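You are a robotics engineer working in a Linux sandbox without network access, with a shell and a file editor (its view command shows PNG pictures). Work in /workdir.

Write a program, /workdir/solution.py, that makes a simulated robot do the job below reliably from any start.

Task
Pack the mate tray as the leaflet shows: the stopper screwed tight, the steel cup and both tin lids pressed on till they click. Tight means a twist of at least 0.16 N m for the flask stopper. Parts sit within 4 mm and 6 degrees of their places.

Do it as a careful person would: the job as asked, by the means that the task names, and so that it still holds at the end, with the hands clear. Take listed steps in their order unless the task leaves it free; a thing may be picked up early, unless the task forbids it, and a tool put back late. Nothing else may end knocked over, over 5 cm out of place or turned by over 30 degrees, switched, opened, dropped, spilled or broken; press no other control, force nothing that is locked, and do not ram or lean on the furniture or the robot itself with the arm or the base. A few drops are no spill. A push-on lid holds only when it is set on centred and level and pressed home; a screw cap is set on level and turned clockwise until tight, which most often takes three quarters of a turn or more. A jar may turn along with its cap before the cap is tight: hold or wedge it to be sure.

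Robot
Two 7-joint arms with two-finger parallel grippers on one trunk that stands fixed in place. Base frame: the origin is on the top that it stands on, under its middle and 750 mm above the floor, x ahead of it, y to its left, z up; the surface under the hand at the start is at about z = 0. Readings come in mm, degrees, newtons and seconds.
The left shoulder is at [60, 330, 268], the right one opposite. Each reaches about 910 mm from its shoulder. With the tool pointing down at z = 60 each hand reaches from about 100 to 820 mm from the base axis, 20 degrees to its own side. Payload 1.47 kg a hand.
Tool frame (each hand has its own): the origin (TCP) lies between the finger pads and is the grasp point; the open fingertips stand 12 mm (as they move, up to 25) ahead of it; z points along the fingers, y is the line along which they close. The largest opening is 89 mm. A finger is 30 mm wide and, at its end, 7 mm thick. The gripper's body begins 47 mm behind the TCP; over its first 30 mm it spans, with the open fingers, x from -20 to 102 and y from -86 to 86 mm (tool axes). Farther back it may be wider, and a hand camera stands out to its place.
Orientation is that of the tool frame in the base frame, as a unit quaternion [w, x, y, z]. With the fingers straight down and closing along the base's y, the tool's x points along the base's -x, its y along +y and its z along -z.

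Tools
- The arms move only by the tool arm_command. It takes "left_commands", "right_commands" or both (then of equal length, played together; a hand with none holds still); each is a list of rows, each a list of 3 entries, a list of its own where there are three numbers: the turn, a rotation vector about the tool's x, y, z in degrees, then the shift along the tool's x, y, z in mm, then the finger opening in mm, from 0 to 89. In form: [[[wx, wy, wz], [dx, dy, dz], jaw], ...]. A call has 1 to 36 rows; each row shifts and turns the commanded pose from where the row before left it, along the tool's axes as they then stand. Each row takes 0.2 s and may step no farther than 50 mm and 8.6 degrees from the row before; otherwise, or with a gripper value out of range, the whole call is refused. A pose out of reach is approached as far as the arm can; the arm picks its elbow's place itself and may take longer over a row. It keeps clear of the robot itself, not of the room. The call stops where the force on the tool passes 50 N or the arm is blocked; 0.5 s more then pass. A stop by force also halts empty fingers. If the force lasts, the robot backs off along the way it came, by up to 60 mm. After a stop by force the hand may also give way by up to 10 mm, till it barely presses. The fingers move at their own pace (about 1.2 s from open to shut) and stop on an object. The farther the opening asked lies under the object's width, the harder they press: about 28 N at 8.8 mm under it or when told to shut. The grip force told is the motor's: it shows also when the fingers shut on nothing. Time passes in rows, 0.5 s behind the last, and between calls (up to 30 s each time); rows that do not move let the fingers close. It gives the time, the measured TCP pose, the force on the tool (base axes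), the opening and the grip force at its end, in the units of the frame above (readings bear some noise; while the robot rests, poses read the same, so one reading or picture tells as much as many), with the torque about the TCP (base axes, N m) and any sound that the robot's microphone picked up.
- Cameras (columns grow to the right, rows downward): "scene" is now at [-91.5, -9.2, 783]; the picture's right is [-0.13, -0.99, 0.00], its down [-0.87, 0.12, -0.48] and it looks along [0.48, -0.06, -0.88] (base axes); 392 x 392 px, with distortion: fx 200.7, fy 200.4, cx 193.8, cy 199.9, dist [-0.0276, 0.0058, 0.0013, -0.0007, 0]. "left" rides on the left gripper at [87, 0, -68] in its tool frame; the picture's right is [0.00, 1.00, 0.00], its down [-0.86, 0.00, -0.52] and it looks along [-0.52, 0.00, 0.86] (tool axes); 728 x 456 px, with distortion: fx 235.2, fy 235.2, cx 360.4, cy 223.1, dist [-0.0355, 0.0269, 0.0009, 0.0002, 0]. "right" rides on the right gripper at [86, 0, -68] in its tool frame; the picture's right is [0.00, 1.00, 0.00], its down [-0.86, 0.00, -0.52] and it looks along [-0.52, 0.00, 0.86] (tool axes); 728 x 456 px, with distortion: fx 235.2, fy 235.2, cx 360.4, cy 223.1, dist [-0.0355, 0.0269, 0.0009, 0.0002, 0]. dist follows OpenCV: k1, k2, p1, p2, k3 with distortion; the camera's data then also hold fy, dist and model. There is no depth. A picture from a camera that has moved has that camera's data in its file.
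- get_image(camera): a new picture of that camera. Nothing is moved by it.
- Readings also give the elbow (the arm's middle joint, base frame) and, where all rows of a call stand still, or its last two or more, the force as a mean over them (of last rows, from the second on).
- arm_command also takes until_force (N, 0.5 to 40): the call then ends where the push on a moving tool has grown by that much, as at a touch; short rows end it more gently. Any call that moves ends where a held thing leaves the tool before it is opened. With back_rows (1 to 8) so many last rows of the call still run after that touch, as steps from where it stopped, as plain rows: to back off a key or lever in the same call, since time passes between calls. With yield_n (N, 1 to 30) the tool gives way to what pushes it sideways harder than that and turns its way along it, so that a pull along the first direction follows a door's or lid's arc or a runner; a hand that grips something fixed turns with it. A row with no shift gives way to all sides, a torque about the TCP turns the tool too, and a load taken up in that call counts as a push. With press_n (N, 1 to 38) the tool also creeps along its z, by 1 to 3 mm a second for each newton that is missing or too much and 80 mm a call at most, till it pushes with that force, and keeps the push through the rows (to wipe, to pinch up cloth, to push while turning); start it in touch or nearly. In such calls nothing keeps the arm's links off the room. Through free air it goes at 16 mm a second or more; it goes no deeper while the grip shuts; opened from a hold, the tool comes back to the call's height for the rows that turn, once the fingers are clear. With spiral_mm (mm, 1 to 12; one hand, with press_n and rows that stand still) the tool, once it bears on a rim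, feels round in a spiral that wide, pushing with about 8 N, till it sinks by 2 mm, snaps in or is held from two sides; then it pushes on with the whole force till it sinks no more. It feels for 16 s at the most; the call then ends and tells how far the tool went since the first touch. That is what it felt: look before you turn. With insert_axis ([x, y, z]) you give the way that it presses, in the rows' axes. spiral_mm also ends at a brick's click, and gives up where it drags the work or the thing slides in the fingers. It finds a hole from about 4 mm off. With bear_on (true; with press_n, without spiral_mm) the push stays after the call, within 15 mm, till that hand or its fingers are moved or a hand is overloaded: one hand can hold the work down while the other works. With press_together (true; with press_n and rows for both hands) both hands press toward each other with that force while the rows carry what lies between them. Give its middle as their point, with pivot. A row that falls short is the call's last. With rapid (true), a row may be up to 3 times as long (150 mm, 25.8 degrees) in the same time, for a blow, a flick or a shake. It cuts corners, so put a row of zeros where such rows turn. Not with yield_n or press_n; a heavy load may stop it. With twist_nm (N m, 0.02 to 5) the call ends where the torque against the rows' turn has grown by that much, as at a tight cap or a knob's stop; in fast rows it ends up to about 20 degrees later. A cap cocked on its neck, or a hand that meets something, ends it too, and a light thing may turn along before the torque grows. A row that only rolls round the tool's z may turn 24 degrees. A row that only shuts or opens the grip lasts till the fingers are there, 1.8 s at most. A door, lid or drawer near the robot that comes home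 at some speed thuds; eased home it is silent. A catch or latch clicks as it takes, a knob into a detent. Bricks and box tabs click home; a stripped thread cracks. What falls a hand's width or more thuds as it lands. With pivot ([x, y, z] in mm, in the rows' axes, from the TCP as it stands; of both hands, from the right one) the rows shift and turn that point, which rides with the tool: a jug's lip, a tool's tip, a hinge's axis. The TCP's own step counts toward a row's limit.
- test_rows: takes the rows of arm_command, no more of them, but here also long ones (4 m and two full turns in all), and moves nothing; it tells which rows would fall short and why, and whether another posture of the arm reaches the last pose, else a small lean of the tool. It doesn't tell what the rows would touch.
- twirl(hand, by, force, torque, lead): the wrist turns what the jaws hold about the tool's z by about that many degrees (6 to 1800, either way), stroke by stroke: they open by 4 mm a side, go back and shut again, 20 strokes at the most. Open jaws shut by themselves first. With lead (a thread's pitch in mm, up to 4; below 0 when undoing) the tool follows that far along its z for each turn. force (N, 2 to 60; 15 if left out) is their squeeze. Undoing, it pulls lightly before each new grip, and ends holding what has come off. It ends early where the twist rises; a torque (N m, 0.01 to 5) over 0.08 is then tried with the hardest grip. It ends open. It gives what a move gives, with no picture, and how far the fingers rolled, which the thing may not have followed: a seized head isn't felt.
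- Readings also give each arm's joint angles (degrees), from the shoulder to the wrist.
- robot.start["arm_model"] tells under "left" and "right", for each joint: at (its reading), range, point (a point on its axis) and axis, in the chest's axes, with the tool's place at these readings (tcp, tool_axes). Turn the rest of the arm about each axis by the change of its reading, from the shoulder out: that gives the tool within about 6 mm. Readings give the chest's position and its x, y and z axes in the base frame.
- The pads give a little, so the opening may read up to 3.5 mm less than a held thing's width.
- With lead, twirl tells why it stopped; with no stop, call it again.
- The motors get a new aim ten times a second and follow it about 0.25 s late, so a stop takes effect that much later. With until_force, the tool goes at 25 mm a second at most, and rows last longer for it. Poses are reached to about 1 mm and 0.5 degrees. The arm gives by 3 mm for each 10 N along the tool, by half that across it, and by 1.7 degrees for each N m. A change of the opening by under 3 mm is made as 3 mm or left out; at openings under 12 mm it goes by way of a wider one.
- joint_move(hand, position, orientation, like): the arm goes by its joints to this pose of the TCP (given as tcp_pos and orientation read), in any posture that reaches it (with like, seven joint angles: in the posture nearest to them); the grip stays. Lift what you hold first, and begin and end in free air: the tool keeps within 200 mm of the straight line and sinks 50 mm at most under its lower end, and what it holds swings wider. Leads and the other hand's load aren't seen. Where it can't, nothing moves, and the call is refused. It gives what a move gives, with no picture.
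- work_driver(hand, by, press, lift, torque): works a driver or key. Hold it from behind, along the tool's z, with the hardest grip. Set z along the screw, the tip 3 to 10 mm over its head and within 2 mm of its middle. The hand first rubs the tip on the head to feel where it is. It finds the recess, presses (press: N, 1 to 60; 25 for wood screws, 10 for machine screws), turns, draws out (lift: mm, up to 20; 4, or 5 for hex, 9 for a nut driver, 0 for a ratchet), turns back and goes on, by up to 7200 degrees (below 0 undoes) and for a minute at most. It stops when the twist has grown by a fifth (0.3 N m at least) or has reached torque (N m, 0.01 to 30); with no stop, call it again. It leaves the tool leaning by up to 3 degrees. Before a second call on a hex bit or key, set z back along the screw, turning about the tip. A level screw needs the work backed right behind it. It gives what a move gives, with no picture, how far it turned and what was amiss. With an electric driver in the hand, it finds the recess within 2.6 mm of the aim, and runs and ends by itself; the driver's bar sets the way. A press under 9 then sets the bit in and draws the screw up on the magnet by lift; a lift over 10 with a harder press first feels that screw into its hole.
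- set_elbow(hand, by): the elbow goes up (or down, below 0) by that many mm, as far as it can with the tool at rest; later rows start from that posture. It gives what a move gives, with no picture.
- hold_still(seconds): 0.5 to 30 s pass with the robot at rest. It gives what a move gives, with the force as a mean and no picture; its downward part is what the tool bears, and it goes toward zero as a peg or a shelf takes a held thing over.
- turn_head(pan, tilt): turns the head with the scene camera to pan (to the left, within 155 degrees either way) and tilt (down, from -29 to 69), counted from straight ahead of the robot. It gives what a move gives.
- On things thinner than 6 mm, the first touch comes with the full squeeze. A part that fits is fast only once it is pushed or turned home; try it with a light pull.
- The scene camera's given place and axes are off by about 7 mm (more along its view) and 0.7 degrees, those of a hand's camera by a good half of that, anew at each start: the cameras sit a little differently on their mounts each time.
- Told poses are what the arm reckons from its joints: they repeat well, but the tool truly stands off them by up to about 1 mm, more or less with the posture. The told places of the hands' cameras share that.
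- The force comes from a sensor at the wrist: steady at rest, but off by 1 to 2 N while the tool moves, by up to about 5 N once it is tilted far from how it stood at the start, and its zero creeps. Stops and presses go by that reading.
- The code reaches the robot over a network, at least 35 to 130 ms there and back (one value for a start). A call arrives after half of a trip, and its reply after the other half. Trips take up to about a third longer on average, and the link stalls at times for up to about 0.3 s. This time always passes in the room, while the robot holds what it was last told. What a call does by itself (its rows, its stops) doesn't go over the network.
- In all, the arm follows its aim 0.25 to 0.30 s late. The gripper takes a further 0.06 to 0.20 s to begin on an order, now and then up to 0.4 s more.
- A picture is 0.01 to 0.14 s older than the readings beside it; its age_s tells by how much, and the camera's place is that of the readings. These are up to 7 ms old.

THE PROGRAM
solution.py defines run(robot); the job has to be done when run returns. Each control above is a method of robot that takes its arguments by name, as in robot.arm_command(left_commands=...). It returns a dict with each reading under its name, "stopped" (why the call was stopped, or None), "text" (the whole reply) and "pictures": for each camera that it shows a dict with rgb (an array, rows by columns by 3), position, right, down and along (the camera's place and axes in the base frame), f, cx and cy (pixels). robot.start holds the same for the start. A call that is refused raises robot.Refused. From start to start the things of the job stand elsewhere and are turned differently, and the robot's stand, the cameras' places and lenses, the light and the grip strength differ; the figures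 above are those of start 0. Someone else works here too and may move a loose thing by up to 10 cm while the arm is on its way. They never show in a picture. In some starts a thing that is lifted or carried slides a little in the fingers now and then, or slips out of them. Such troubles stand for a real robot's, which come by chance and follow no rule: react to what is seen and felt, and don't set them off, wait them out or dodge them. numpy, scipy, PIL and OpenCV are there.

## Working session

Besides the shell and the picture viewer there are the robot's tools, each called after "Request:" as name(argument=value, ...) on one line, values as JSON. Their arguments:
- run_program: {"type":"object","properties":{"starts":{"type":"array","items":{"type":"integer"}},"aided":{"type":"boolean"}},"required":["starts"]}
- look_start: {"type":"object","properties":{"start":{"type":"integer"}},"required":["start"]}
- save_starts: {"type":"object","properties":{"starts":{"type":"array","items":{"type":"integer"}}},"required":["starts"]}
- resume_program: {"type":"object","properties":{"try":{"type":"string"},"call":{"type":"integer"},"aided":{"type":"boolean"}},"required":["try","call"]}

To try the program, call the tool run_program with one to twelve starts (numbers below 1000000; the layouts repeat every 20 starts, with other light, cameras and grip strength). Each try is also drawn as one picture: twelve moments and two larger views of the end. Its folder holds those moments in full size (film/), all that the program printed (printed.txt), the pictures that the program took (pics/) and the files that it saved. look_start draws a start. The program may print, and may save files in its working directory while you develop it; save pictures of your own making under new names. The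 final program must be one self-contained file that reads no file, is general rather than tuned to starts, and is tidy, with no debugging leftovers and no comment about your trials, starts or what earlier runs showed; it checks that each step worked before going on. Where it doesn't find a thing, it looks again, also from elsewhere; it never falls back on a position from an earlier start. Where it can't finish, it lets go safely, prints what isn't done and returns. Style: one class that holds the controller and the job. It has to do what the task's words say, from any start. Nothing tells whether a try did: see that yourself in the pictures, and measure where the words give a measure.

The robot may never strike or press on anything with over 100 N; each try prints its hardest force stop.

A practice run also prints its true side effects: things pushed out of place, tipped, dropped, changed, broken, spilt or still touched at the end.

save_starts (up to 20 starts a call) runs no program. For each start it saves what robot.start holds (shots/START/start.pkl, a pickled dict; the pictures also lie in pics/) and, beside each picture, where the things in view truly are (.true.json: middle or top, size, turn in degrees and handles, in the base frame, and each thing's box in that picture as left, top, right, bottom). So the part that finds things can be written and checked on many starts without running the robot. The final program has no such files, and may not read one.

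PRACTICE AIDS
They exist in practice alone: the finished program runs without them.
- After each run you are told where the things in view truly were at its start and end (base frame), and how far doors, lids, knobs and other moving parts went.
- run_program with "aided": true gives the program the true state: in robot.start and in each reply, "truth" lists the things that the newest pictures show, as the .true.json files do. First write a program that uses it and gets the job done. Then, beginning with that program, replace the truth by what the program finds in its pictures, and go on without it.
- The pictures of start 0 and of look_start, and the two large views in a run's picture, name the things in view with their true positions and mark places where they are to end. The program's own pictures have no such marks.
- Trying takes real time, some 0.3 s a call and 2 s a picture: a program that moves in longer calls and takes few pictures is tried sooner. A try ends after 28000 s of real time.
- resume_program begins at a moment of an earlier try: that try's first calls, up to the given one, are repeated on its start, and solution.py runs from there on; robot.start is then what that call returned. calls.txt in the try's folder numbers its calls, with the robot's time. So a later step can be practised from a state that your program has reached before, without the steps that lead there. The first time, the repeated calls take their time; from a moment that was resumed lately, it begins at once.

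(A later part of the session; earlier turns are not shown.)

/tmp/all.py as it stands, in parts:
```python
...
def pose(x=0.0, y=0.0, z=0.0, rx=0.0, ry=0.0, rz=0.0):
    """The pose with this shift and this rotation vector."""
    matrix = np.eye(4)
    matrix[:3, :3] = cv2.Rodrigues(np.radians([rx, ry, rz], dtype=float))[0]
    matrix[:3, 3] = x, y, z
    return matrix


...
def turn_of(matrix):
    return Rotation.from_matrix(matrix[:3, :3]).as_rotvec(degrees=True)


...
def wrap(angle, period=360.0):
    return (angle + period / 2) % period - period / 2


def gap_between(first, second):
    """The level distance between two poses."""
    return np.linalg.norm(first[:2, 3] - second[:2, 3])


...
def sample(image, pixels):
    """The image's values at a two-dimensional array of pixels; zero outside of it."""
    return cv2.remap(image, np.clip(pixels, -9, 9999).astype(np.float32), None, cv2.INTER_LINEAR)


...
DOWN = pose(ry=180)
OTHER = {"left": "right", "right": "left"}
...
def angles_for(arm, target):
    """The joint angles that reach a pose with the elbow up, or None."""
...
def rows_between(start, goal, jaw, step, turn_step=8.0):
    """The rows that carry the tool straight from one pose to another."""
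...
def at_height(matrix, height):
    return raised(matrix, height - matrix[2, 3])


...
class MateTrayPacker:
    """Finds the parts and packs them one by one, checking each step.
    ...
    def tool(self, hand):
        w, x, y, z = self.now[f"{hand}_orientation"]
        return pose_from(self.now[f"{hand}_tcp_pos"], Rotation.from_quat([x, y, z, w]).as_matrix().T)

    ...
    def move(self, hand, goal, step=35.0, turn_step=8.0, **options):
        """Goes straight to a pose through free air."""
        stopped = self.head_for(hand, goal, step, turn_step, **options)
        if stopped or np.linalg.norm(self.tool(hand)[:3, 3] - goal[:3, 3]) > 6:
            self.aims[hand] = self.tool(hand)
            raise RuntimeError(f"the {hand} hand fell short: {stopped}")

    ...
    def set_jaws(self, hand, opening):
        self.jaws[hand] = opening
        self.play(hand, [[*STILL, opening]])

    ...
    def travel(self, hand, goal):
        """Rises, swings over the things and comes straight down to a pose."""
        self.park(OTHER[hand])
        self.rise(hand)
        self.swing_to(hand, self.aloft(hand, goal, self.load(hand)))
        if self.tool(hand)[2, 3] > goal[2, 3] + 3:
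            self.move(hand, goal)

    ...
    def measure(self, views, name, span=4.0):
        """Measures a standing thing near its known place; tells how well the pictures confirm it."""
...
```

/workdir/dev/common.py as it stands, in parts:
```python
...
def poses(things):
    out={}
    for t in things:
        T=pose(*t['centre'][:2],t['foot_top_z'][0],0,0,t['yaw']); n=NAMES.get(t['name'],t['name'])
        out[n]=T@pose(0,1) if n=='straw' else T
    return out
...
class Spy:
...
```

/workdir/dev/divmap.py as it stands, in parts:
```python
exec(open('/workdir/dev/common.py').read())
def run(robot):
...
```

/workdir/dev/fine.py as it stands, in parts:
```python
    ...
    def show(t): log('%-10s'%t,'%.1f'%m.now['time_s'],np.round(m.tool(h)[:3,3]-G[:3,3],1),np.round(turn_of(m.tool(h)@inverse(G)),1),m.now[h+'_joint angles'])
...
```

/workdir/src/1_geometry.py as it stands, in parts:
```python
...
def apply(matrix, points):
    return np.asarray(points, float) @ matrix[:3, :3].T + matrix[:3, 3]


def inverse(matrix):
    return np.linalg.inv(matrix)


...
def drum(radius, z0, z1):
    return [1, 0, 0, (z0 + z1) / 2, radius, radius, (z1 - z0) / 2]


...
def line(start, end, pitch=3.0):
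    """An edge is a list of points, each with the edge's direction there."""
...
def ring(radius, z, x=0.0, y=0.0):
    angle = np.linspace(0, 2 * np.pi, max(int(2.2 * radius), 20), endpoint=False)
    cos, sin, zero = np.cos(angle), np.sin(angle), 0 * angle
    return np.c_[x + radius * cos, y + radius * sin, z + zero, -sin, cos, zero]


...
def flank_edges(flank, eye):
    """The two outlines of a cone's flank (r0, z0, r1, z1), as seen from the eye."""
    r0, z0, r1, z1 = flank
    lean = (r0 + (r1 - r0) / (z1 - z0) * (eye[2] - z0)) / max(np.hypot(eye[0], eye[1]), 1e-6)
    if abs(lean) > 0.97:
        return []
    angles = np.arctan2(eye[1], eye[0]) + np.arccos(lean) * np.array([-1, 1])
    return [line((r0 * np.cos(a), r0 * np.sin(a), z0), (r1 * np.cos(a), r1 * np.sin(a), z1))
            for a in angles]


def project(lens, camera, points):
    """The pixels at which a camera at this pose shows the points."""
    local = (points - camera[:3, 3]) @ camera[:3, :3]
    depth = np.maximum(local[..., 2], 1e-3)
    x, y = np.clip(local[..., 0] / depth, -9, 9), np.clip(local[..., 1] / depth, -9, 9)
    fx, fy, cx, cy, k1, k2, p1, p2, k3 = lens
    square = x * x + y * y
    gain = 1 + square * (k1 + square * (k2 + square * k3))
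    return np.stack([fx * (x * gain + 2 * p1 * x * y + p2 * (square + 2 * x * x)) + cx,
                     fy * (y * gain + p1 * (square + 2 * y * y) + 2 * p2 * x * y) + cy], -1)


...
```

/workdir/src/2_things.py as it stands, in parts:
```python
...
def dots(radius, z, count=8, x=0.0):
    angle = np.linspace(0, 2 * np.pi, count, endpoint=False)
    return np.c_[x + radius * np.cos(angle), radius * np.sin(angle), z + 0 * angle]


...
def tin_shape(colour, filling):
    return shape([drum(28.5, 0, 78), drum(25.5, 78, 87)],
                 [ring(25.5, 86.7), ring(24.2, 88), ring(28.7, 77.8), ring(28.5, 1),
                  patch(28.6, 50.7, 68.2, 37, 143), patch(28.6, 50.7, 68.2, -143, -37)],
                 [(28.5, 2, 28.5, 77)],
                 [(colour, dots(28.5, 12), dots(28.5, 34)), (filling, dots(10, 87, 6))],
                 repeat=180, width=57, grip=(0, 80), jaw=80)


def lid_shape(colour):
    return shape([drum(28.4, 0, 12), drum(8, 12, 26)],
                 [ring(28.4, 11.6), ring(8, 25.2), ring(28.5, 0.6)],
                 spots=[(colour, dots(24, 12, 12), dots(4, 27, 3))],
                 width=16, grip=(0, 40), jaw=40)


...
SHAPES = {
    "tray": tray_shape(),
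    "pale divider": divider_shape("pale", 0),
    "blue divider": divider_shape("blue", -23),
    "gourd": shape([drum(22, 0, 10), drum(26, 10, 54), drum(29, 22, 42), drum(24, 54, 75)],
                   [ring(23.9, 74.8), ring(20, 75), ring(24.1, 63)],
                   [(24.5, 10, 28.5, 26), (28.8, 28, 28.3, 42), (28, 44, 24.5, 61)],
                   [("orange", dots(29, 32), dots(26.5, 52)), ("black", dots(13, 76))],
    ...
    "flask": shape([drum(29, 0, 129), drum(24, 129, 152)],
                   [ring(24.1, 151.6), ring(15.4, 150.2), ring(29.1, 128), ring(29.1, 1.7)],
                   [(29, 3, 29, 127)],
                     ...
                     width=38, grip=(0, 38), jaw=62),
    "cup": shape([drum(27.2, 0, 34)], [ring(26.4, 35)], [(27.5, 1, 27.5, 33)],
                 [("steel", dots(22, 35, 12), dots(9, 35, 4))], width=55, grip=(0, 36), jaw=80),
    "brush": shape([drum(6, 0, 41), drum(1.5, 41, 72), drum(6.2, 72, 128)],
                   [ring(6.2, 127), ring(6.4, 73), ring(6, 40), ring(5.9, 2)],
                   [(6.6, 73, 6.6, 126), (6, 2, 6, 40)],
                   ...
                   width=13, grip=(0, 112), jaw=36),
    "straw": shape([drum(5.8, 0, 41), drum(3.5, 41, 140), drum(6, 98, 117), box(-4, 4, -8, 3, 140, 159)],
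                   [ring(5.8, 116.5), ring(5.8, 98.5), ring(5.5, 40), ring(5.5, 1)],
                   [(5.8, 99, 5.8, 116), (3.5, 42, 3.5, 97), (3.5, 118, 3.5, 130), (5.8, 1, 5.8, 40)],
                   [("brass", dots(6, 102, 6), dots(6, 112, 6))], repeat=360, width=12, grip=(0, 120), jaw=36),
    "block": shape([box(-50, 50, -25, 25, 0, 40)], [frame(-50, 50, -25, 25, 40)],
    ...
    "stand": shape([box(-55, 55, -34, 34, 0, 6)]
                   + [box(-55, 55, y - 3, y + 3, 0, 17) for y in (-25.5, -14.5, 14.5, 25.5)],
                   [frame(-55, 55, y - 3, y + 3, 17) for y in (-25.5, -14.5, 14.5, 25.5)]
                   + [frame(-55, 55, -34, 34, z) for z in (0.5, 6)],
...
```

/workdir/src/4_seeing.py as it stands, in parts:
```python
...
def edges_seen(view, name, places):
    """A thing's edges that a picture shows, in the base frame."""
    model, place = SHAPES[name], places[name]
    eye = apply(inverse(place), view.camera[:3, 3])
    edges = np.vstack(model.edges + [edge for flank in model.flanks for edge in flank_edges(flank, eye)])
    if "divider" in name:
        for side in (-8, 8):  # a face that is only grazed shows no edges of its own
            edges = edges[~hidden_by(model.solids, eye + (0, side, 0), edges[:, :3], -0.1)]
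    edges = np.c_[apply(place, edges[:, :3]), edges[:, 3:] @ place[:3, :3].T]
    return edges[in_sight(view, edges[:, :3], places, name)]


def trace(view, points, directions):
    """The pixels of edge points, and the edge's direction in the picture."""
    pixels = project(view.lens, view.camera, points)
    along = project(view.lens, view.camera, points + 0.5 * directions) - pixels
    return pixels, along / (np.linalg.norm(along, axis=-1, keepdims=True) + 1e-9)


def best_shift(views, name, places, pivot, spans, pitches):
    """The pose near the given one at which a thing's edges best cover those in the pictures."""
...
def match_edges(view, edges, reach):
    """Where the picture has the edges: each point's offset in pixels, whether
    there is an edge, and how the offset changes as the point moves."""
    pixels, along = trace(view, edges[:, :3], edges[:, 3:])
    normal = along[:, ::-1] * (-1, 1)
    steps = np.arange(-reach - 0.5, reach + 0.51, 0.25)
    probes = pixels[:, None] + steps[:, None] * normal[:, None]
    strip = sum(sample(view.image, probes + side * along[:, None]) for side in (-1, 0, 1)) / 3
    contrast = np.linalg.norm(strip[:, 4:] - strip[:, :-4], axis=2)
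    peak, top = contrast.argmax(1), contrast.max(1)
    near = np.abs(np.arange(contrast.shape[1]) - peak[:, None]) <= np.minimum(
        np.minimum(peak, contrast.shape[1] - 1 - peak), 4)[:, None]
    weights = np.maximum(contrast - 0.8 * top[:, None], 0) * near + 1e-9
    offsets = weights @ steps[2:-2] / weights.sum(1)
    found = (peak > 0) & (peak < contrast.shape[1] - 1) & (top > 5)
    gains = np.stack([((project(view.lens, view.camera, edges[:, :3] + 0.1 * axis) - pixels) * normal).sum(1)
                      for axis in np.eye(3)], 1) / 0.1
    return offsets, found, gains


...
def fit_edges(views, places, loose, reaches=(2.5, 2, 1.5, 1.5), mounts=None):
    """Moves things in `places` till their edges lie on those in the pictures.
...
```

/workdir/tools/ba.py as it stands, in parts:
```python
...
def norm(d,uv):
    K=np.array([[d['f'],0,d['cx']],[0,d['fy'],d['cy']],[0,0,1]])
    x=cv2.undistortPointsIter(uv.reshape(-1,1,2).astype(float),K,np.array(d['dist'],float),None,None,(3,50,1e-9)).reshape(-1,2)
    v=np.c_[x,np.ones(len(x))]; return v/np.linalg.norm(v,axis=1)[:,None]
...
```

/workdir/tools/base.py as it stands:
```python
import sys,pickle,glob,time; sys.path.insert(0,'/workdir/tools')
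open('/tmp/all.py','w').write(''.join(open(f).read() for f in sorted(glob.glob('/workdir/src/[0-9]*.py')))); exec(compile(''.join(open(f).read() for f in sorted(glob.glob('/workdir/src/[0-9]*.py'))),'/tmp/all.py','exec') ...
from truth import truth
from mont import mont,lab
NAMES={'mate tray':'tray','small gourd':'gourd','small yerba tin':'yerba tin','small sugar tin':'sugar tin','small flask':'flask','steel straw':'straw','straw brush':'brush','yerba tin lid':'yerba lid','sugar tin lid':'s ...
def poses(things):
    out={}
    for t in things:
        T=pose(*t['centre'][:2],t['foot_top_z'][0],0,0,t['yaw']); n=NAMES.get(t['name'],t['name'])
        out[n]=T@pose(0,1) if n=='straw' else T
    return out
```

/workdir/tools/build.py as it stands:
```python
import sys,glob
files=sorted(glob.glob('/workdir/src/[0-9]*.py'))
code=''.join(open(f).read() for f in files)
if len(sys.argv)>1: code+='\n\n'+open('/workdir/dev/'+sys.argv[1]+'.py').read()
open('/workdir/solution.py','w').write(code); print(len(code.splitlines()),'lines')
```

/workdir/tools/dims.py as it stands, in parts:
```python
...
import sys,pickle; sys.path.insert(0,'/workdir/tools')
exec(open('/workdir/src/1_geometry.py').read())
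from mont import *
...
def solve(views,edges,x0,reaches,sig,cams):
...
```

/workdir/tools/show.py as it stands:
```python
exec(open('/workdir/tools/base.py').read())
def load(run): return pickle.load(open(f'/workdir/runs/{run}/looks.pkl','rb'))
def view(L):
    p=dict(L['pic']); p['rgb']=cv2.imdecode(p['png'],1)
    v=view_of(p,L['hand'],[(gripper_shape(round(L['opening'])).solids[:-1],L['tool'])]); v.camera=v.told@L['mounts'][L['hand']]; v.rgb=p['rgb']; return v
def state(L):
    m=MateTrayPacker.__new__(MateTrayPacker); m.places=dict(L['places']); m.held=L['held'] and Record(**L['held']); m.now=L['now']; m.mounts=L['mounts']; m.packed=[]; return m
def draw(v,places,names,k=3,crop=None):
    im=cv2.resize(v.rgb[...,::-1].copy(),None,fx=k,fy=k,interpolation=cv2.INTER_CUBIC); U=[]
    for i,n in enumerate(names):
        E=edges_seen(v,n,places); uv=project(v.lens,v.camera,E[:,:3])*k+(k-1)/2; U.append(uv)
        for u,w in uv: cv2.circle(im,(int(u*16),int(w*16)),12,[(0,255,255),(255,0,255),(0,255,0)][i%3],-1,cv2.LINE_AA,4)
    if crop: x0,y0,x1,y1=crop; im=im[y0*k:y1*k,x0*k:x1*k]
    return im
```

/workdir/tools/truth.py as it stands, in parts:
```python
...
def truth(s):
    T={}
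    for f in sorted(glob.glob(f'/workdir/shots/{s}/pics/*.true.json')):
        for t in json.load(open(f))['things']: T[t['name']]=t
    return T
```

View /workdir/v/a.png

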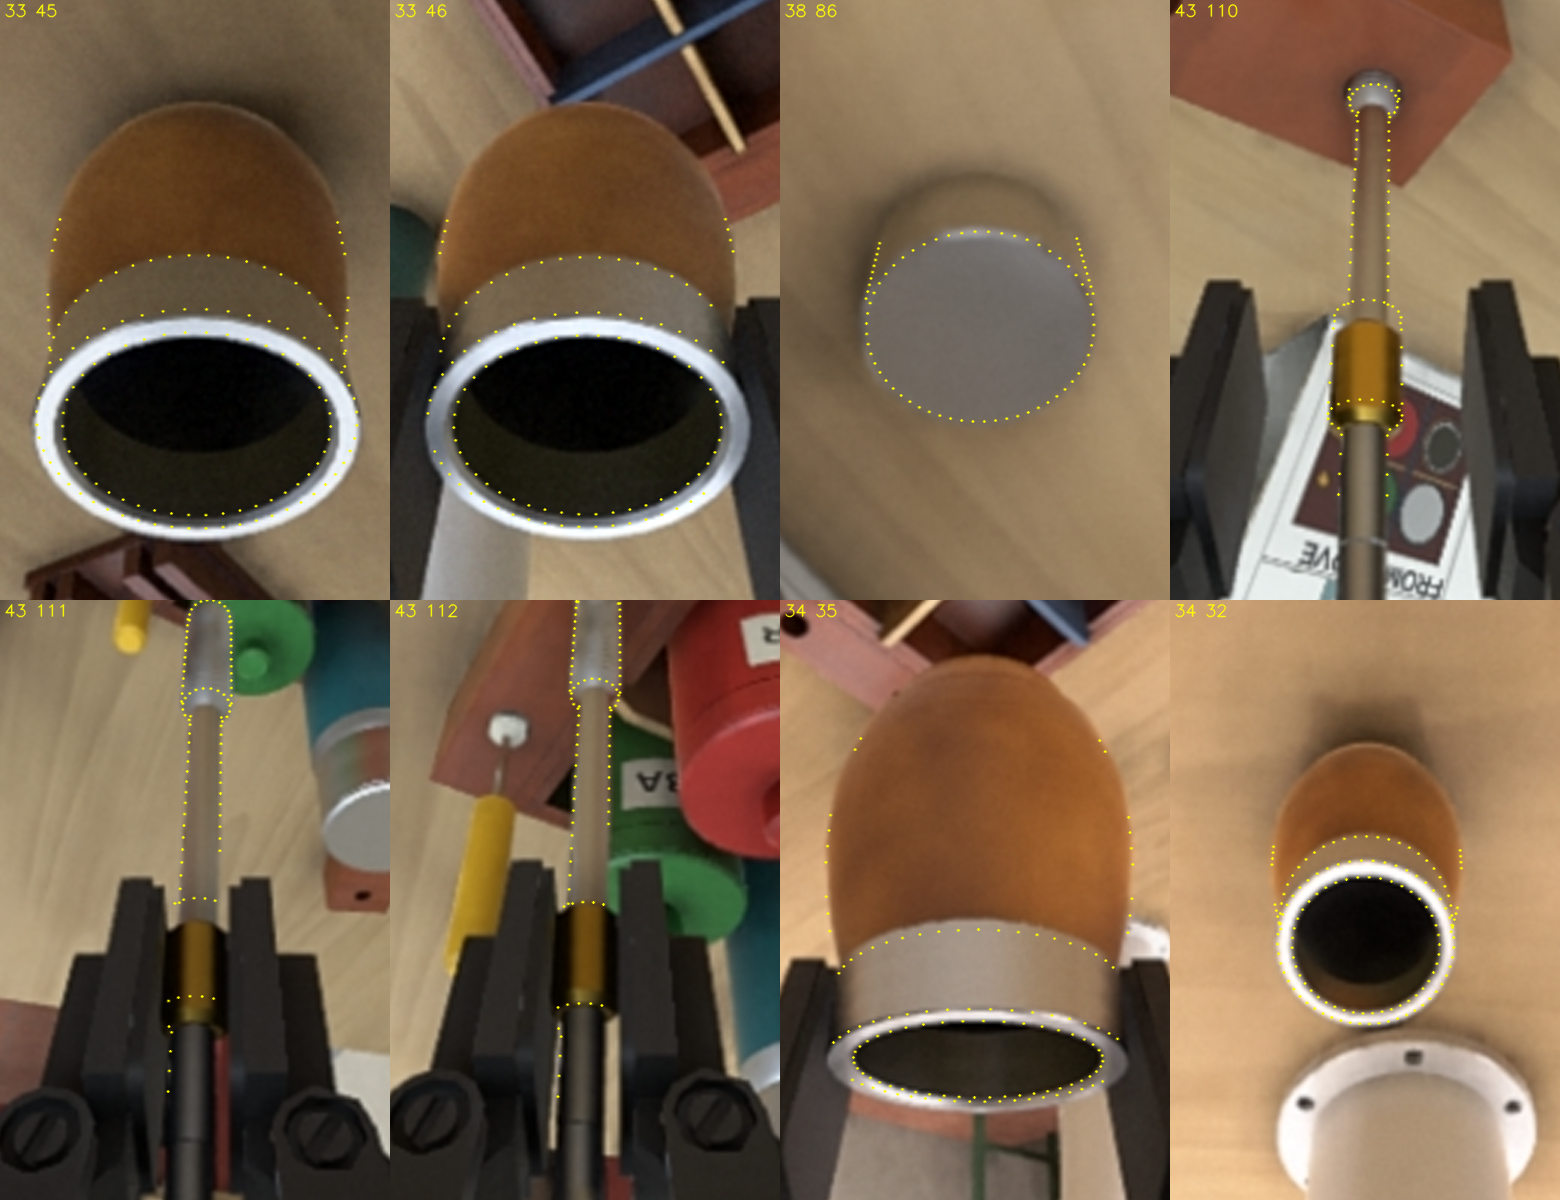

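```bash
cd /workdir && python - <<'E'
p='/workdir/src/1_geometry.py'; s=open(p).read()
s=s.replace('''def project(lens''','''def belly_edges(belly, eye):
    """The outline of an ellipsoid (radius, half height, middle, lowest z, highest z), as seen from the eye."""
    radius, half, middle, low, high = belly
    stretch = np.array([radius, radius, half])
    toward = (eye - (0, 0, middle)) / stretch
    distance = np.linalg.norm(toward)
    circle = ring(radius, 0) @ np.kron(np.eye(2), np.linalg.svd([toward])[2][::-1])
    points = (circle[:, :3] / radius * np.sqrt(1 - distance ** -2) + toward / distance ** 2) * stretch + (0, 0, middle)
    return [np.c_[points, circle[:, 3:] * stretch / radius][(points[:, 2] > low) & (points[:, 2] < high)]]


def project(lens''')
s=s.replace('''    """The two outlines of a cone's flank (r0, z0, r1, z1), as seen from the eye."""
    r0, z0, r1, z1 = flank
    lean = (r0 + (r1 - r0) / (z1 - z0) * (eye[2] - z0)) / max(np.hypot(eye[0], eye[1]), 1e-6)
    if abs(lean) > 0.97:
        return []
    angles = np.arctan2(eye[1], eye[0]) + np.arccos(lean) * np.array([-1, 1])
    return [line((r0 * np.cos(a), r0 * np.sin(a), z0), (r1 * np.cos(a), r1 * np.sin(a), z1))
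            for a in angles]
''','''    """The two outlines of a drum's flank (radius, lowest z, highest z), as seen from the eye."""
    radius, low, high = flank
    share = radius / max(np.hypot(eye[0], eye[1]), 1e-6)
    if share > 0.97:
        return []
    angles = np.arctan2(eye[1], eye[0]) + np.arccos(share) * np.array([-1, 1])
    return [line((x, y, low), (x, y, high)) for x, y in zip(radius * np.cos(angles), radius * np.sin(angles))]
''')
open(p,'w').write(s)
import re
p='/workdir/src/2_things.py'; s=open(p).read()
s=s.replace('''[ring(23.9, 74.8), ring(20, 75), ring(24.1, 63)],
                   [(24.5, 10, 28.5, 26), (28.8, 28, 28.3, 42), (28, 44, 24.5, 61)],''','''[ring(24.2, 75), ring(20.3, 75.5), ring(24.1, 62.5), ring(20.5, 1)],
                   [(29, 48, 35, 4, 60)],''')
s=s.replace('drum(22, 0, 10), drum(26, 10, 54), drum(29, 22, 42), drum(24, 54, 75)]','drum(20.5, 0, 10), drum(25, 10, 58), drum(27.5, 18, 52), drum(29, 28, 42), drum(24, 58, 75)]')
s=re.sub(r'\((\d+\.?\d*), (\d+), \1, (\d+)\)',r'(\1, \2, \3)',s)
s=s.replace("drum(6, 98, 117)","drum(6, 102, 120)").replace("ring(5.8, 116.5), ring(5.8, 98.5)","ring(5.8, 119.5), ring(5.8, 102)").replace("(5.8, 99, 116), (3.5, 42, 97), (3.5, 118, 130)","(5.8, 103, 119), (3.5, 42, 101), (3.5, 121, 132)").replace('dots(6, 102, 6), dots(6, 112, 6)','dots(6, 105, 6), dots(6, 116, 6)').replace("ring(26.4, 35)","ring(26.9, 35)")
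open(p,'w').write(s)
p='/workdir/src/4_seeing.py'; s=open(p).read()
s=s.replace('''    edges = np.vstack(model.edges + [edge for flank in model.flanks for edge in flank_edges(flank, eye)])
''','''    outlines = belly_edges if name == "gourd" else flank_edges
    edges = np.vstack(model.edges + [edge for flank in model.flanks for edge in outlines(flank, eye)])
''')
s=s.replace('''    """Where the picture has the edges: each point's offset in pixels, whether
    there is an edge, and how the offset changes as the point moves."""
    pixels, along = trace(view, edges[:, :3], edges[:, 3:])
    normal = along[:, ::-1] * (-1, 1)
''','''    """Where the picture has the edges: each point's offset, whether there is an edge, and how
    the offset changes as the point moves. Offsets are in pixels, or near the camera in 0.7 mm."""
    pixels, along = trace(view, edges[:, :3], edges[:, 3:])
    unit = np.maximum(0.7 * view.lens[0] / apply(inverse(view.camera), edges[:, :3])[:, 2:], 1)
    normal = along[:, ::-1] * (-1, 1) * unit
''')
s=s.replace('''                      for axis in np.eye(3)], 1) / 0.1''','''                      for axis in np.eye(3)], 1) / (0.1 * unit ** 2)''')
open(p,'w').write(s)
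E
grep -n "flank\|(28.5, 2\|(29, 3\|(6.6" src/2_things.py | head; cat > tools/t_edges.py <<'E'
exec(open('/workdir/tools/show.py').read())
# per-edge residuals of standing things; the fit starts at the truth. usage: names glob...
names=sys.argv[1].split(','); runs=[r.split('/')[-1] for g in sys.argv[2:] for r in sorted(glob.glob('/workdir/runs/'+g))]
data={n:[] for n in names}
for run in runs:
  for i,L in enumerate(load(run)):
    if i<8 or L['held']: continue
    P=poses(L['truth'].values())
    for n in names:
        step={'stand':'blue divider','block':'brush'}.get(n,n)
        if n in P and L['step']==step and np.linalg.norm(L['tool'][:3,3]-P[n][:3,3])<300 and all(t['tilt']<2 for t in L['truth'].values()) and abs(P[n][2,3]-L['places'][n][2,3])<2: data[n].append((L,P[n]))
for n in names:
    M=SHAPES[n]; acc={}; shares=[]
    for L,P in data[n][:90]:
        v=view(L); places={**L['places'],n:P}
        places[n]=best_shift([v],n,places,P,(2.4,2.4,0,0,0,0),(.8,.8,1,1,1,1))
        shares.append(fit_edges([v],places,{n:(P,(1,1,0,0,0,1 if M.repeat and n!='straw' else 0))})[n][1])
        E,Fl=M.edges,M.flanks
        for k in range(len(E)+len(Fl)):
            M.edges,M.flanks=([E[k]],[]) if k<len(E) else ([E[0][:0]],[Fl[k-len(E)]])
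            e=edges_seen(v,n,places)
            if len(e)>3:
                off,found,g=match_edges(v,e,2.5); loc=apply(inverse(places[n]),e[:,:3]); rad=loc*(1,1,0); rad/=np.linalg.norm(rad,axis=1)[:,None]+1e-9
                acc.setdefault(k,[]).append(np.c_[off,found,(g*(rad@places[n][:3,:3].T)).sum(1),g[:,2]])
        M.edges,M.flanks=E,Fl
    print(n,len(shares),'share pct',np.round(np.percentile(shares,[0,10,50,90]),2))
    for k,D in sorted(acc.items()):
        D=np.vstack(D); f=D[:,1]>0; A,y=D[f,2:],D[f,0]; x=np.zeros(2)
        for sc in (2,1,.5,.4,.4): w=1/(1+((y-A@x)/sc)**2); x=np.linalg.solve((A.T*w)@A+np.eye(2)*len(y)*.003,(A.T*w)@y)
        d=('r%.1f z%.1f'%(np.hypot(*M.edges[k][0,:2]),M.edges[k][0,2])) if k<len(M.edges) else str(M.flanks[k-len(M.edges)])
        print('   %-18s n%5d found %.2f conf %.2f -> dr %.2f dz %.2f conf %.2f'%(d,len(D),f.mean(),(f&(abs(D[:,0])<.8)).mean(),*x,(abs(y-A@x)<.8).sum()/len(D)))
E
time python tools/t_edges.py "gourd,sugar tin,sugar lid,flask,stopper,cup,brush,straw" "022_start3[34568]" 022_start43 020_start30 020_start2[08] 014_start0
```

```text
4:def shape(solids, edges=(), flanks=(), spots=(), repeat=0, pitch=12.0, **more):
7:    solids: what it takes up; edges, flanks: what a picture shows of it;
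12:    return Record(solids=solids, skin=skin_of(solids, pitch), edges=list(edges), flanks=flanks,
51:                 [(28.5, 2, 77)],
83:                   [("orange", dots(29, 32), dots(26.5, 52)), ("black", dots(13, 76))],
91:                   [(29, 3, 127)],
102:                   [(6.6, 73, 126), (6, 2, 40)],
gourd 36 share pct [0.4  0.52 0.71 0.78]
   r24.2 z75.0        n 1908 found 0.89 conf 0.66 -> dr -0.24 dz 0.70 conf 0.79
   r20.3 z75.5        n 1584 found 1.00 conf 0.81 -> dr 0.02 dz -0.29 conf 0.85
   r24.1 z62.5        n  964 found 0.78 conf 0.62 -> dr 0.04 dz -0.24 conf 0.63
   r20.5 z1.0         n  102 found 0.83 conf 0.25 -> dr 2.91 dz 4.07 conf 0.71
   (29, 48, 35, 4, 60) n 1331 found 0.92 conf 0.34 -> dr -0.22 dz -2.82 conf 0.57
sugar tin 40 share pct [0.4  0.5  0.59 0.68]
   r25.5 z86.7        n 2240 found 0.96 conf 0.59 -> dr 0.04 dz 0.42 conf 0.64
   r24.2 z88.0        n 2120 found 0.87 conf 0.26 -> dr 1.15 dz -0.67 conf 0.54
   r28.7 z77.8        n 1706 found 0.82 conf 0.56 -> dr -0.06 dz -0.03 conf 0.57
   r28.5 z1.0         n  911 found 0.95 conf 0.77 -> dr 0.11 dz -0.70 conf 0.83
   r28.5 z50.7        n  698 found 0.90 conf 0.49 -> dr 0.15 dz 1.03 conf 0.48
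   r28.5 z50.7        n  672 found 0.90 conf 0.52 -> dr 0.17 dz 0.62 conf 0.54
   (28.5, 2, 77)      n 1882 found 0.89 conf 0.54 -> dr -0.02 dz 0.00 conf 0.54
sugar lid 33 share pct [0.37 0.46 0.76 0.88]
   r28.4 z11.6        n 1792 found 0.97 conf 0.68 -> dr -0.10 dz 0.15 conf 0.68
   r8.0 z25.2         n  660 found 0.75 conf 0.47 -> dr -0.16 dz -0.18 conf 0.48
   r28.5 z0.6         n  960 found 0.80 conf 0.59 -> dr -0.25 dz -0.58 conf 0.61
flask 21 share pct [0.66 0.69 0.78 0.87]
   r24.1 z151.6       n 1093 found 0.98 conf 0.87 -> dr -0.09 dz 0.25 conf 0.90
   r29.1 z128.0       n  838 found 0.93 conf 0.82 -> dr 0.05 dz -0.09 conf 0.82
   r29.1 z1.7         n  508 found 0.85 conf 0.64 -> dr 0.08 dz -0.74 conf 0.66
   (29, 3, 127)       n 1679 found 0.96 conf 0.70 -> dr -0.08 dz 0.00 conf 0.71
stopper 22 share pct [0.72 0.75 0.81 0.86]
   r18.6 z26.6        n  880 found 0.84 conf 0.70 -> dr 0.11 dz -0.29 conf 0.71
   r8.1 z28.4         n  440 found 1.00 conf 1.00 -> dr 0.04 dz 0.19 conf 1.00
   r14.3 z0.5         n  122 found 0.91 conf 0.82 -> dr 0.17 dz 0.55 conf 0.84
   r18.6 z12.5        n  339 found 0.90 conf 0.75 -> dr 0.03 dz -0.03 conf 0.75
cup 19 share pct [0.59 0.63 0.76 0.84]
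   r26.9 z35.0        n 1121 found 1.00 conf 0.86 -> dr -0.21 dz 0.00 conf 0.89
   (27.5, 1, 33)      n  380 found 0.82 conf 0.38 -> dr -0.56 dz 0.00 conf 0.42
brush 22 share pct [0.57 0.66 0.82 0.89]
   r6.2 z127.0        n  438 found 0.75 conf 0.60 -> dr 0.30 dz -0.46 conf 0.65
   r6.4 z73.0         n  287 found 0.99 conf 0.75 -> dr -0.03 dz 1.04 conf 0.84
   r6.0 z40.0         n  411 found 0.99 conf 0.82 -> dr 0.27 dz -0.71 conf 0.93
   (6.6, 73, 126)     n  748 found 0.98 conf 0.85 -> dr -0.10 dz -0.00 conf 0.86
straw 25 share pct [0.42 0.49 0.58 0.71]
   r5.8 z119.5        n  416 found 0.88 conf 0.46 -> dr -0.14 dz -0.25 conf 0.47
   r5.8 z102.0        n  321 found 0.98 conf 0.64 -> dr -0.22 dz 0.10 conf 0.68
   r5.5 z40.0         n  421 found 0.75 conf 0.41 -> dr 0.16 dz -0.44 conf 0.42
   (5.8, 103, 119)    n  250 found 0.93 conf 0.78 -> dr -0.09 dz 0.00 conf 0.78
   (3.5, 42, 101)     n  864 found 0.91 conf 0.56 -> dr -0.30 dz 0.00 conf 0.66
   (3.5, 121, 132)    n  146 found 0.92 conf 0.66 -> dr -0.05 dz -0.00 conf 0.65
   (5.8, 1, 40)       n   64 found 0.92 conf 0.41 -> dr -0.25 dz 0.00 conf 0.47
real	0m15.711s
user	0m14.673s
sys	0m0.874s
```

```bash
cd /workdir && python - <<'E'
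p='/workdir/src/2_things.py'; s=open(p).read()
for a,b in (("[ring(24.2, 75), ring(20.3, 75.5), ring(24.1, 62.5), ring(20.5, 1)]","[ring(24, 75.7), ring(20.3, 75.3), ring(24.1, 62.3)]"),("(29, 48, 35, 4, 60)","(28.9, 49, 33, 2, 60)"),
 ("ring(25.5, 86.7), ring(24.2, 88), ring(28.7, 77.8), ring(28.5, 1)","ring(25.5, 87.1), ring(23.7, 87.6), ring(28.6, 77.8), ring(28.6, 0.4)"),("50.7, 68.2","51.3, 68.6"),
 ("[ring(28.4, 11.6), ring(8, 25.2), ring(28.5, 0.6)]","[ring(28.3, 11.7), ring(7.9, 25.1), ring(28.3, 0.2)]"),
 ("ring(24.1, 151.6), ring(15.4, 150.2), ring(29.1, 128), ring(29.1, 1.7)","ring(24, 151.8), ring(29.1, 128), ring(29.1, 1), ring(15.4, 150.2)"),
 ("ring(26.9, 35)], [(27.5, 1, 33)]","ring(26.7, 35)], [(27.1, 1, 33)]"),
 ("ring(6.2, 127), ring(6.4, 73), ring(6, 40), ring(5.9, 2)","ring(6.4, 126.6), ring(6.4, 74), ring(6.2, 39.4), ring(5.9, 2)"),("(6.6, 73, 126)","(6.5, 74, 126)"),
 ("ring(5.8, 119.5), ring(5.8, 102), ring(5.5, 40)","ring(5.7, 119.3), ring(5.6, 102), ring(5.6, 39.6)"),("(3.5, 42, 101), (3.5, 121, 132), (5.8, 1, 40)","(3.25, 42, 101), (3.4, 121, 132), (5.6, 1, 39)")):
    assert a in s,a; s=s.replace(a,b)
open(p,'w').write(s)
E
sed -i 's/match_edges(v,e,2.5)/match_edges(v,e,1.75)/' tools/t_edges.py; python tools/t_edges.py "gourd,yerba tin,yerba lid,stand,block" "022_start3[34568]" 022_start43 020_start30 020_start2[08] 014_start0
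```

```text
gourd 36 share pct [0.67 0.7  0.79 0.87]
   r24.0 z75.7        n 1872 found 0.96 conf 0.92 -> dr -0.06 dz 0.16 conf 0.92
   r20.3 z75.3        n 1584 found 0.99 conf 0.84 -> dr -0.01 dz -0.06 conf 0.85
   r24.1 z62.3        n  964 found 0.79 conf 0.71 -> dr -0.03 dz -0.22 conf 0.71
   (28.9, 49, 33, 2, 60) n 1310 found 0.90 conf 0.57 -> dr -0.19 dz -1.10 conf 0.63
yerba tin 35 share pct [0.55 0.57 0.67 0.72]
   r25.5 z87.1        n 1960 found 0.78 conf 0.57 -> dr 0.05 dz 0.26 conf 0.61
   r23.7 z87.6        n 1820 found 0.89 conf 0.83 -> dr -0.16 dz 0.07 conf 0.83
   r28.6 z77.8        n 1455 found 0.78 conf 0.64 -> dr 0.03 dz 0.06 conf 0.64
   r28.6 z0.4         n  800 found 0.85 conf 0.67 -> dr -0.04 dz -0.47 conf 0.67
   r28.5 z51.3        n  389 found 0.75 conf 0.56 -> dr 0.19 dz -0.08 conf 0.55
   r28.5 z51.3        n  864 found 0.80 conf 0.45 -> dr 0.05 dz -0.65 conf 0.50
   (28.5, 2, 77)      n 1711 found 0.80 conf 0.56 -> dr -0.02 dz -0.00 conf 0.56
yerba lid 26 share pct [0.49 0.56 0.76 0.84]
   r28.3 z11.7        n 1451 found 0.90 conf 0.77 -> dr 0.03 dz 0.11 conf 0.77
   r7.9 z25.1         n  506 found 0.72 conf 0.52 -> dr -0.10 dz -0.07 conf 0.53
   r28.3 z0.2         n  615 found 0.83 conf 0.71 -> dr -0.11 dz -0.37 conf 0.72
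stand 70 share pct [0.4  0.53 0.67 0.83]
   r60.6 z17.0        n 4546 found 0.91 conf 0.75 -> dr 0.47 dz 0.15 conf 0.83
   r56.3 z17.0        n 4219 found 0.95 conf 0.72 -> dr -0.59 dz -0.21 conf 0.86
   r54.7 z17.0        n 2370 found 0.63 conf 0.38 -> dr -0.83 dz -0.11 conf 0.51
   r58.0 z17.0        n 2502 found 0.56 conf 0.39 -> dr 0.63 dz -0.08 conf 0.46
   r63.4 z0.5         n 3444 found 0.96 conf 0.86 -> dr 0.14 dz 0.53 conf 0.88
   r63.4 z6.0         n 5859 found 0.85 conf 0.72 -> dr 0.09 dz -0.14 conf 0.73
block 18 share pct [0.75 0.79 0.83 0.95]
   r54.6 z40.0        n 1349 found 0.93 conf 0.87 -> dr -0.09 dz -0.17 conf 0.87
```

```bash
cd /workdir && sed -i 's/(28.9, 49, 33, 2, 60)/(28.8, 49.5, 32.3, 2, 60)/; s/ring(23.7, 87.6)/ring(23.55, 87.7)/; s/ring(25.5, 87.1)/ring(25.5, 87.3)/' src/2_things.py && cat > /tmp/a.py <<'E'
exec(open('/workdir/tools/show.py').read())
ys=np.arange(-38,38,.25); acc=[]
for run in sorted(glob.glob('/workdir/runs/022_*')):
    for L in load(run.split('/')[-1]):
        if L['step']=='blue divider' and not L['held'] and 'blue divider' in L['places'] and L['tool'][2,3]<130 and gap_between(L['tool'],L['places']['stand'])<60:
            v=view(L); m=state(L); P=poses(L['truth'].values())['stand']; m.places['stand']=P; P=m.measure([v],'stand')[0]
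            pts=np.array([[(x,y,17) for y in ys] for x in range(-40,41,10)],float)
            g=sample(v.image,project(v.lens,v.camera,apply(P,pts))).mean(2).mean(0); acc.append(g/g.max())
g=np.mean(np.abs(np.diff(acc,axis=1)),0); print(len(acc),[(float(ys[i]+.125),round(float(g[i]),3)) for i in range(1,len(g)-1) if g[i]>g[i-1] and g[i]>g[i+1] and g[i]>.012])
E
python /tmp/a.py
```

```text
26 [(-29.125, 0.016), (-22.875, 0.075), (-17.125, 0.062), (-10.375, 0.045), (16.875, 0.014), (17.625, 0.014), (22.875, 0.033), (33.125, 0.024)]
```

```bash
cd /workdir && sed -i 's/box(-55, 55, y - 3, y + 3, 0, 17) for y in (-25.5, -14.5, 14.5, 25.5)/box(-55, 55, y - 3.1, y + 3.1, 0, 17) for y in (-26, -14, 14, 26)/; s/frame(-55, 55, y - 3, y + 3, 17) for y in (-25.5, -14.5, 14.5, 25.5)/frame(-55, 55, y - 3.1, y + 3.1, 17) for y in (-26, -14, 14, 26)/' src/2_things.py && cat > dev/selfmap.py <<'E'
exec(open('/workdir/dev/common.py').read())
def run(robot):
    d=MateTrayPacker(Spy(robot)); out=[]
    for hand in OTHER: d.move(hand, at_height(d.tool(hand), 335))
    h='left'; arm=d.arms[h]; d.jaws[h]=40
    d.travel(h,pose(330,-120,300)@DOWN); d.set_jaws(h,40)
    for target,origin in (((60,-330),(330,-120)),((60,-330),(150,-60)),((0,0),(330,0)),((60,330),(380,200))):
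      for z in (40,120,240):
        for yaw in range(-180,180,45):
            A=pose(*origin,z,rz=yaw)@DOWN
            if angles_for(arm,A) is None: continue
            dvec=np.subtract(target,origin); dvec=dvec/np.linalg.norm(dvec); far=np.linalg.norm(np.subtract(target,origin))-60
            want=angles_for(arm,A)[6]-d.angles(h)[6]; mid=at_height(A,300); T=d.tool(h)
            turn=wrap(turn_of(inverse(T)@mid)[2]); turn+=360*round((want-turn)/360)*0
            rows=rows_between(T,mid,40,2000,400)+rows_between(mid,A,40,2000,400)+rows_between(A,pose(*dvec*far)@A,40,far/30+.01,400)
            r=robot.test_rows(left_commands=rows); out.append((target,origin,z,yaw,dvec,far,A,r['text']))
    pickle.dump(out,open('map.pkl','wb'))
E
python tools/build.py selfmap
```

```text
1258 lines
```

Request:
run_program(starts=[0], aided=true)

```text
start 0: the program ran to its end; ended at 18 s after 100 calls; force stops 0; side effects: none; picture: runs/025_start0/film.png
truly, at the start (base frame, mm): mate tray middle [220.0, -62.0, 22.0], turned -94.0 degrees; pale divider middle [168.0, 141.0, 29.0], turned -84.0 degrees; blue divider middle [207.0, 145.0, 29.0], turned -84.0 degrees; small gourd middle [236.0, 299.0, 38.0], turned 117.0 degrees; small yerba tin middle [472.0, -152.0, 44.0], turned 26.0 degrees; small sugar tin middle [408.0, -495.0, 44.0], turned -64.0 degrees; small flask middle [417.0, 255.0, 76.0], turned 68.0 degrees; steel straw middle [360.0, -200.0, 86.0], turned -95.0 degrees; straw brush middle [356.0, -253.0, 70.0], turned -95.0 degrees; yerba tin lid middle [467.0, -324.0, 14.0], turned -89.0 degrees; sugar tin lid middle [247.0, -249.0, 14.0], turned -30.0 degrees; flask stopper middle [388.0, 130.0, 14.0], turned 39.0 degrees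; steel cup middle [443.0, 5.0, 18.0], turned -22.0 degrees; drilled block middle [358.0, -227.0, 20.0], turned -95.0 degrees; leaflet middle [639.0, -50.0, 133.0], turned -90.0 degrees; divider stand middle [188.0, 143.0, 9.0], turned -84.0 degrees
truly, at the end (base frame, mm): mate tray middle [220.0, -62.0, 22.0], turned -94.0 degrees; pale divider middle [168.0, 141.0, 29.0], turned -84.0 degrees; blue divider middle [207.0, 145.0, 29.0], turned -84.0 degrees; small gourd middle [236.0, 299.0, 38.0], turned 117.0 degrees; small yerba tin middle [472.0, -152.0, 44.0], turned 26.0 degrees; small sugar tin middle [408.0, -495.0, 44.0], turned -64.0 degrees; small flask middle [417.0, 255.0, 76.0], turned 68.0 degrees; steel straw middle [360.0, -200.0, 86.0], turned -95.0 degrees; straw brush middle [356.0, -253.0, 70.0], turned -95.0 degrees; yerba tin lid middle [467.0, -324.0, 14.0], turned -89.0 degrees; sugar tin lid middle [247.0, -249.0, 14.0], turned -30.0 degrees; flask stopper middle [388.0, 130.0, 14.0], turned 39.0 degrees; steel cup middle [443.0, 5.0, 18.0], turned -22.0 degrees; drilled block middle [358.0, -227.0, 20.0], turned -95.0 degrees; leaflet middle [639.0, -50.0, 133.0], turned -90.0 degrees; divider stand middle [188.0, 143.0, 9.0], turned -84.0 degrees
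```

```bash
cd /workdir && python - <<'E'
import pickle,glob
o=pickle.load(open(sorted(glob.glob('runs/*/map.pkl'))[-1],'rb')); print(len(o)); print(o[1][-1][:700]); print(o[-3][-1][:500])
E
```

```text
93
left hand would fall short: row 1, 2, 3, 4, 5, 6, 7, 8, 9, 10, 11, 12, 13, 14, 15, 16, 17, 18, 19, 20, 21, 22, 23, 24, 25, 26, 27, 28, 29, 30, 31, 32 (row 1: joint 7 at its end (1 is at the shoulder); short by 0.0 mm and 36.0 degrees; no clear posture reaches the last pose from here)
left hand would fall short: row 26, 27, 28, 29, 30, 31, 32 (row 26: the arm would meet the robot's body; short by 10.0 mm and 0.0 degrees; no clear posture reaches the last pose from here)
```

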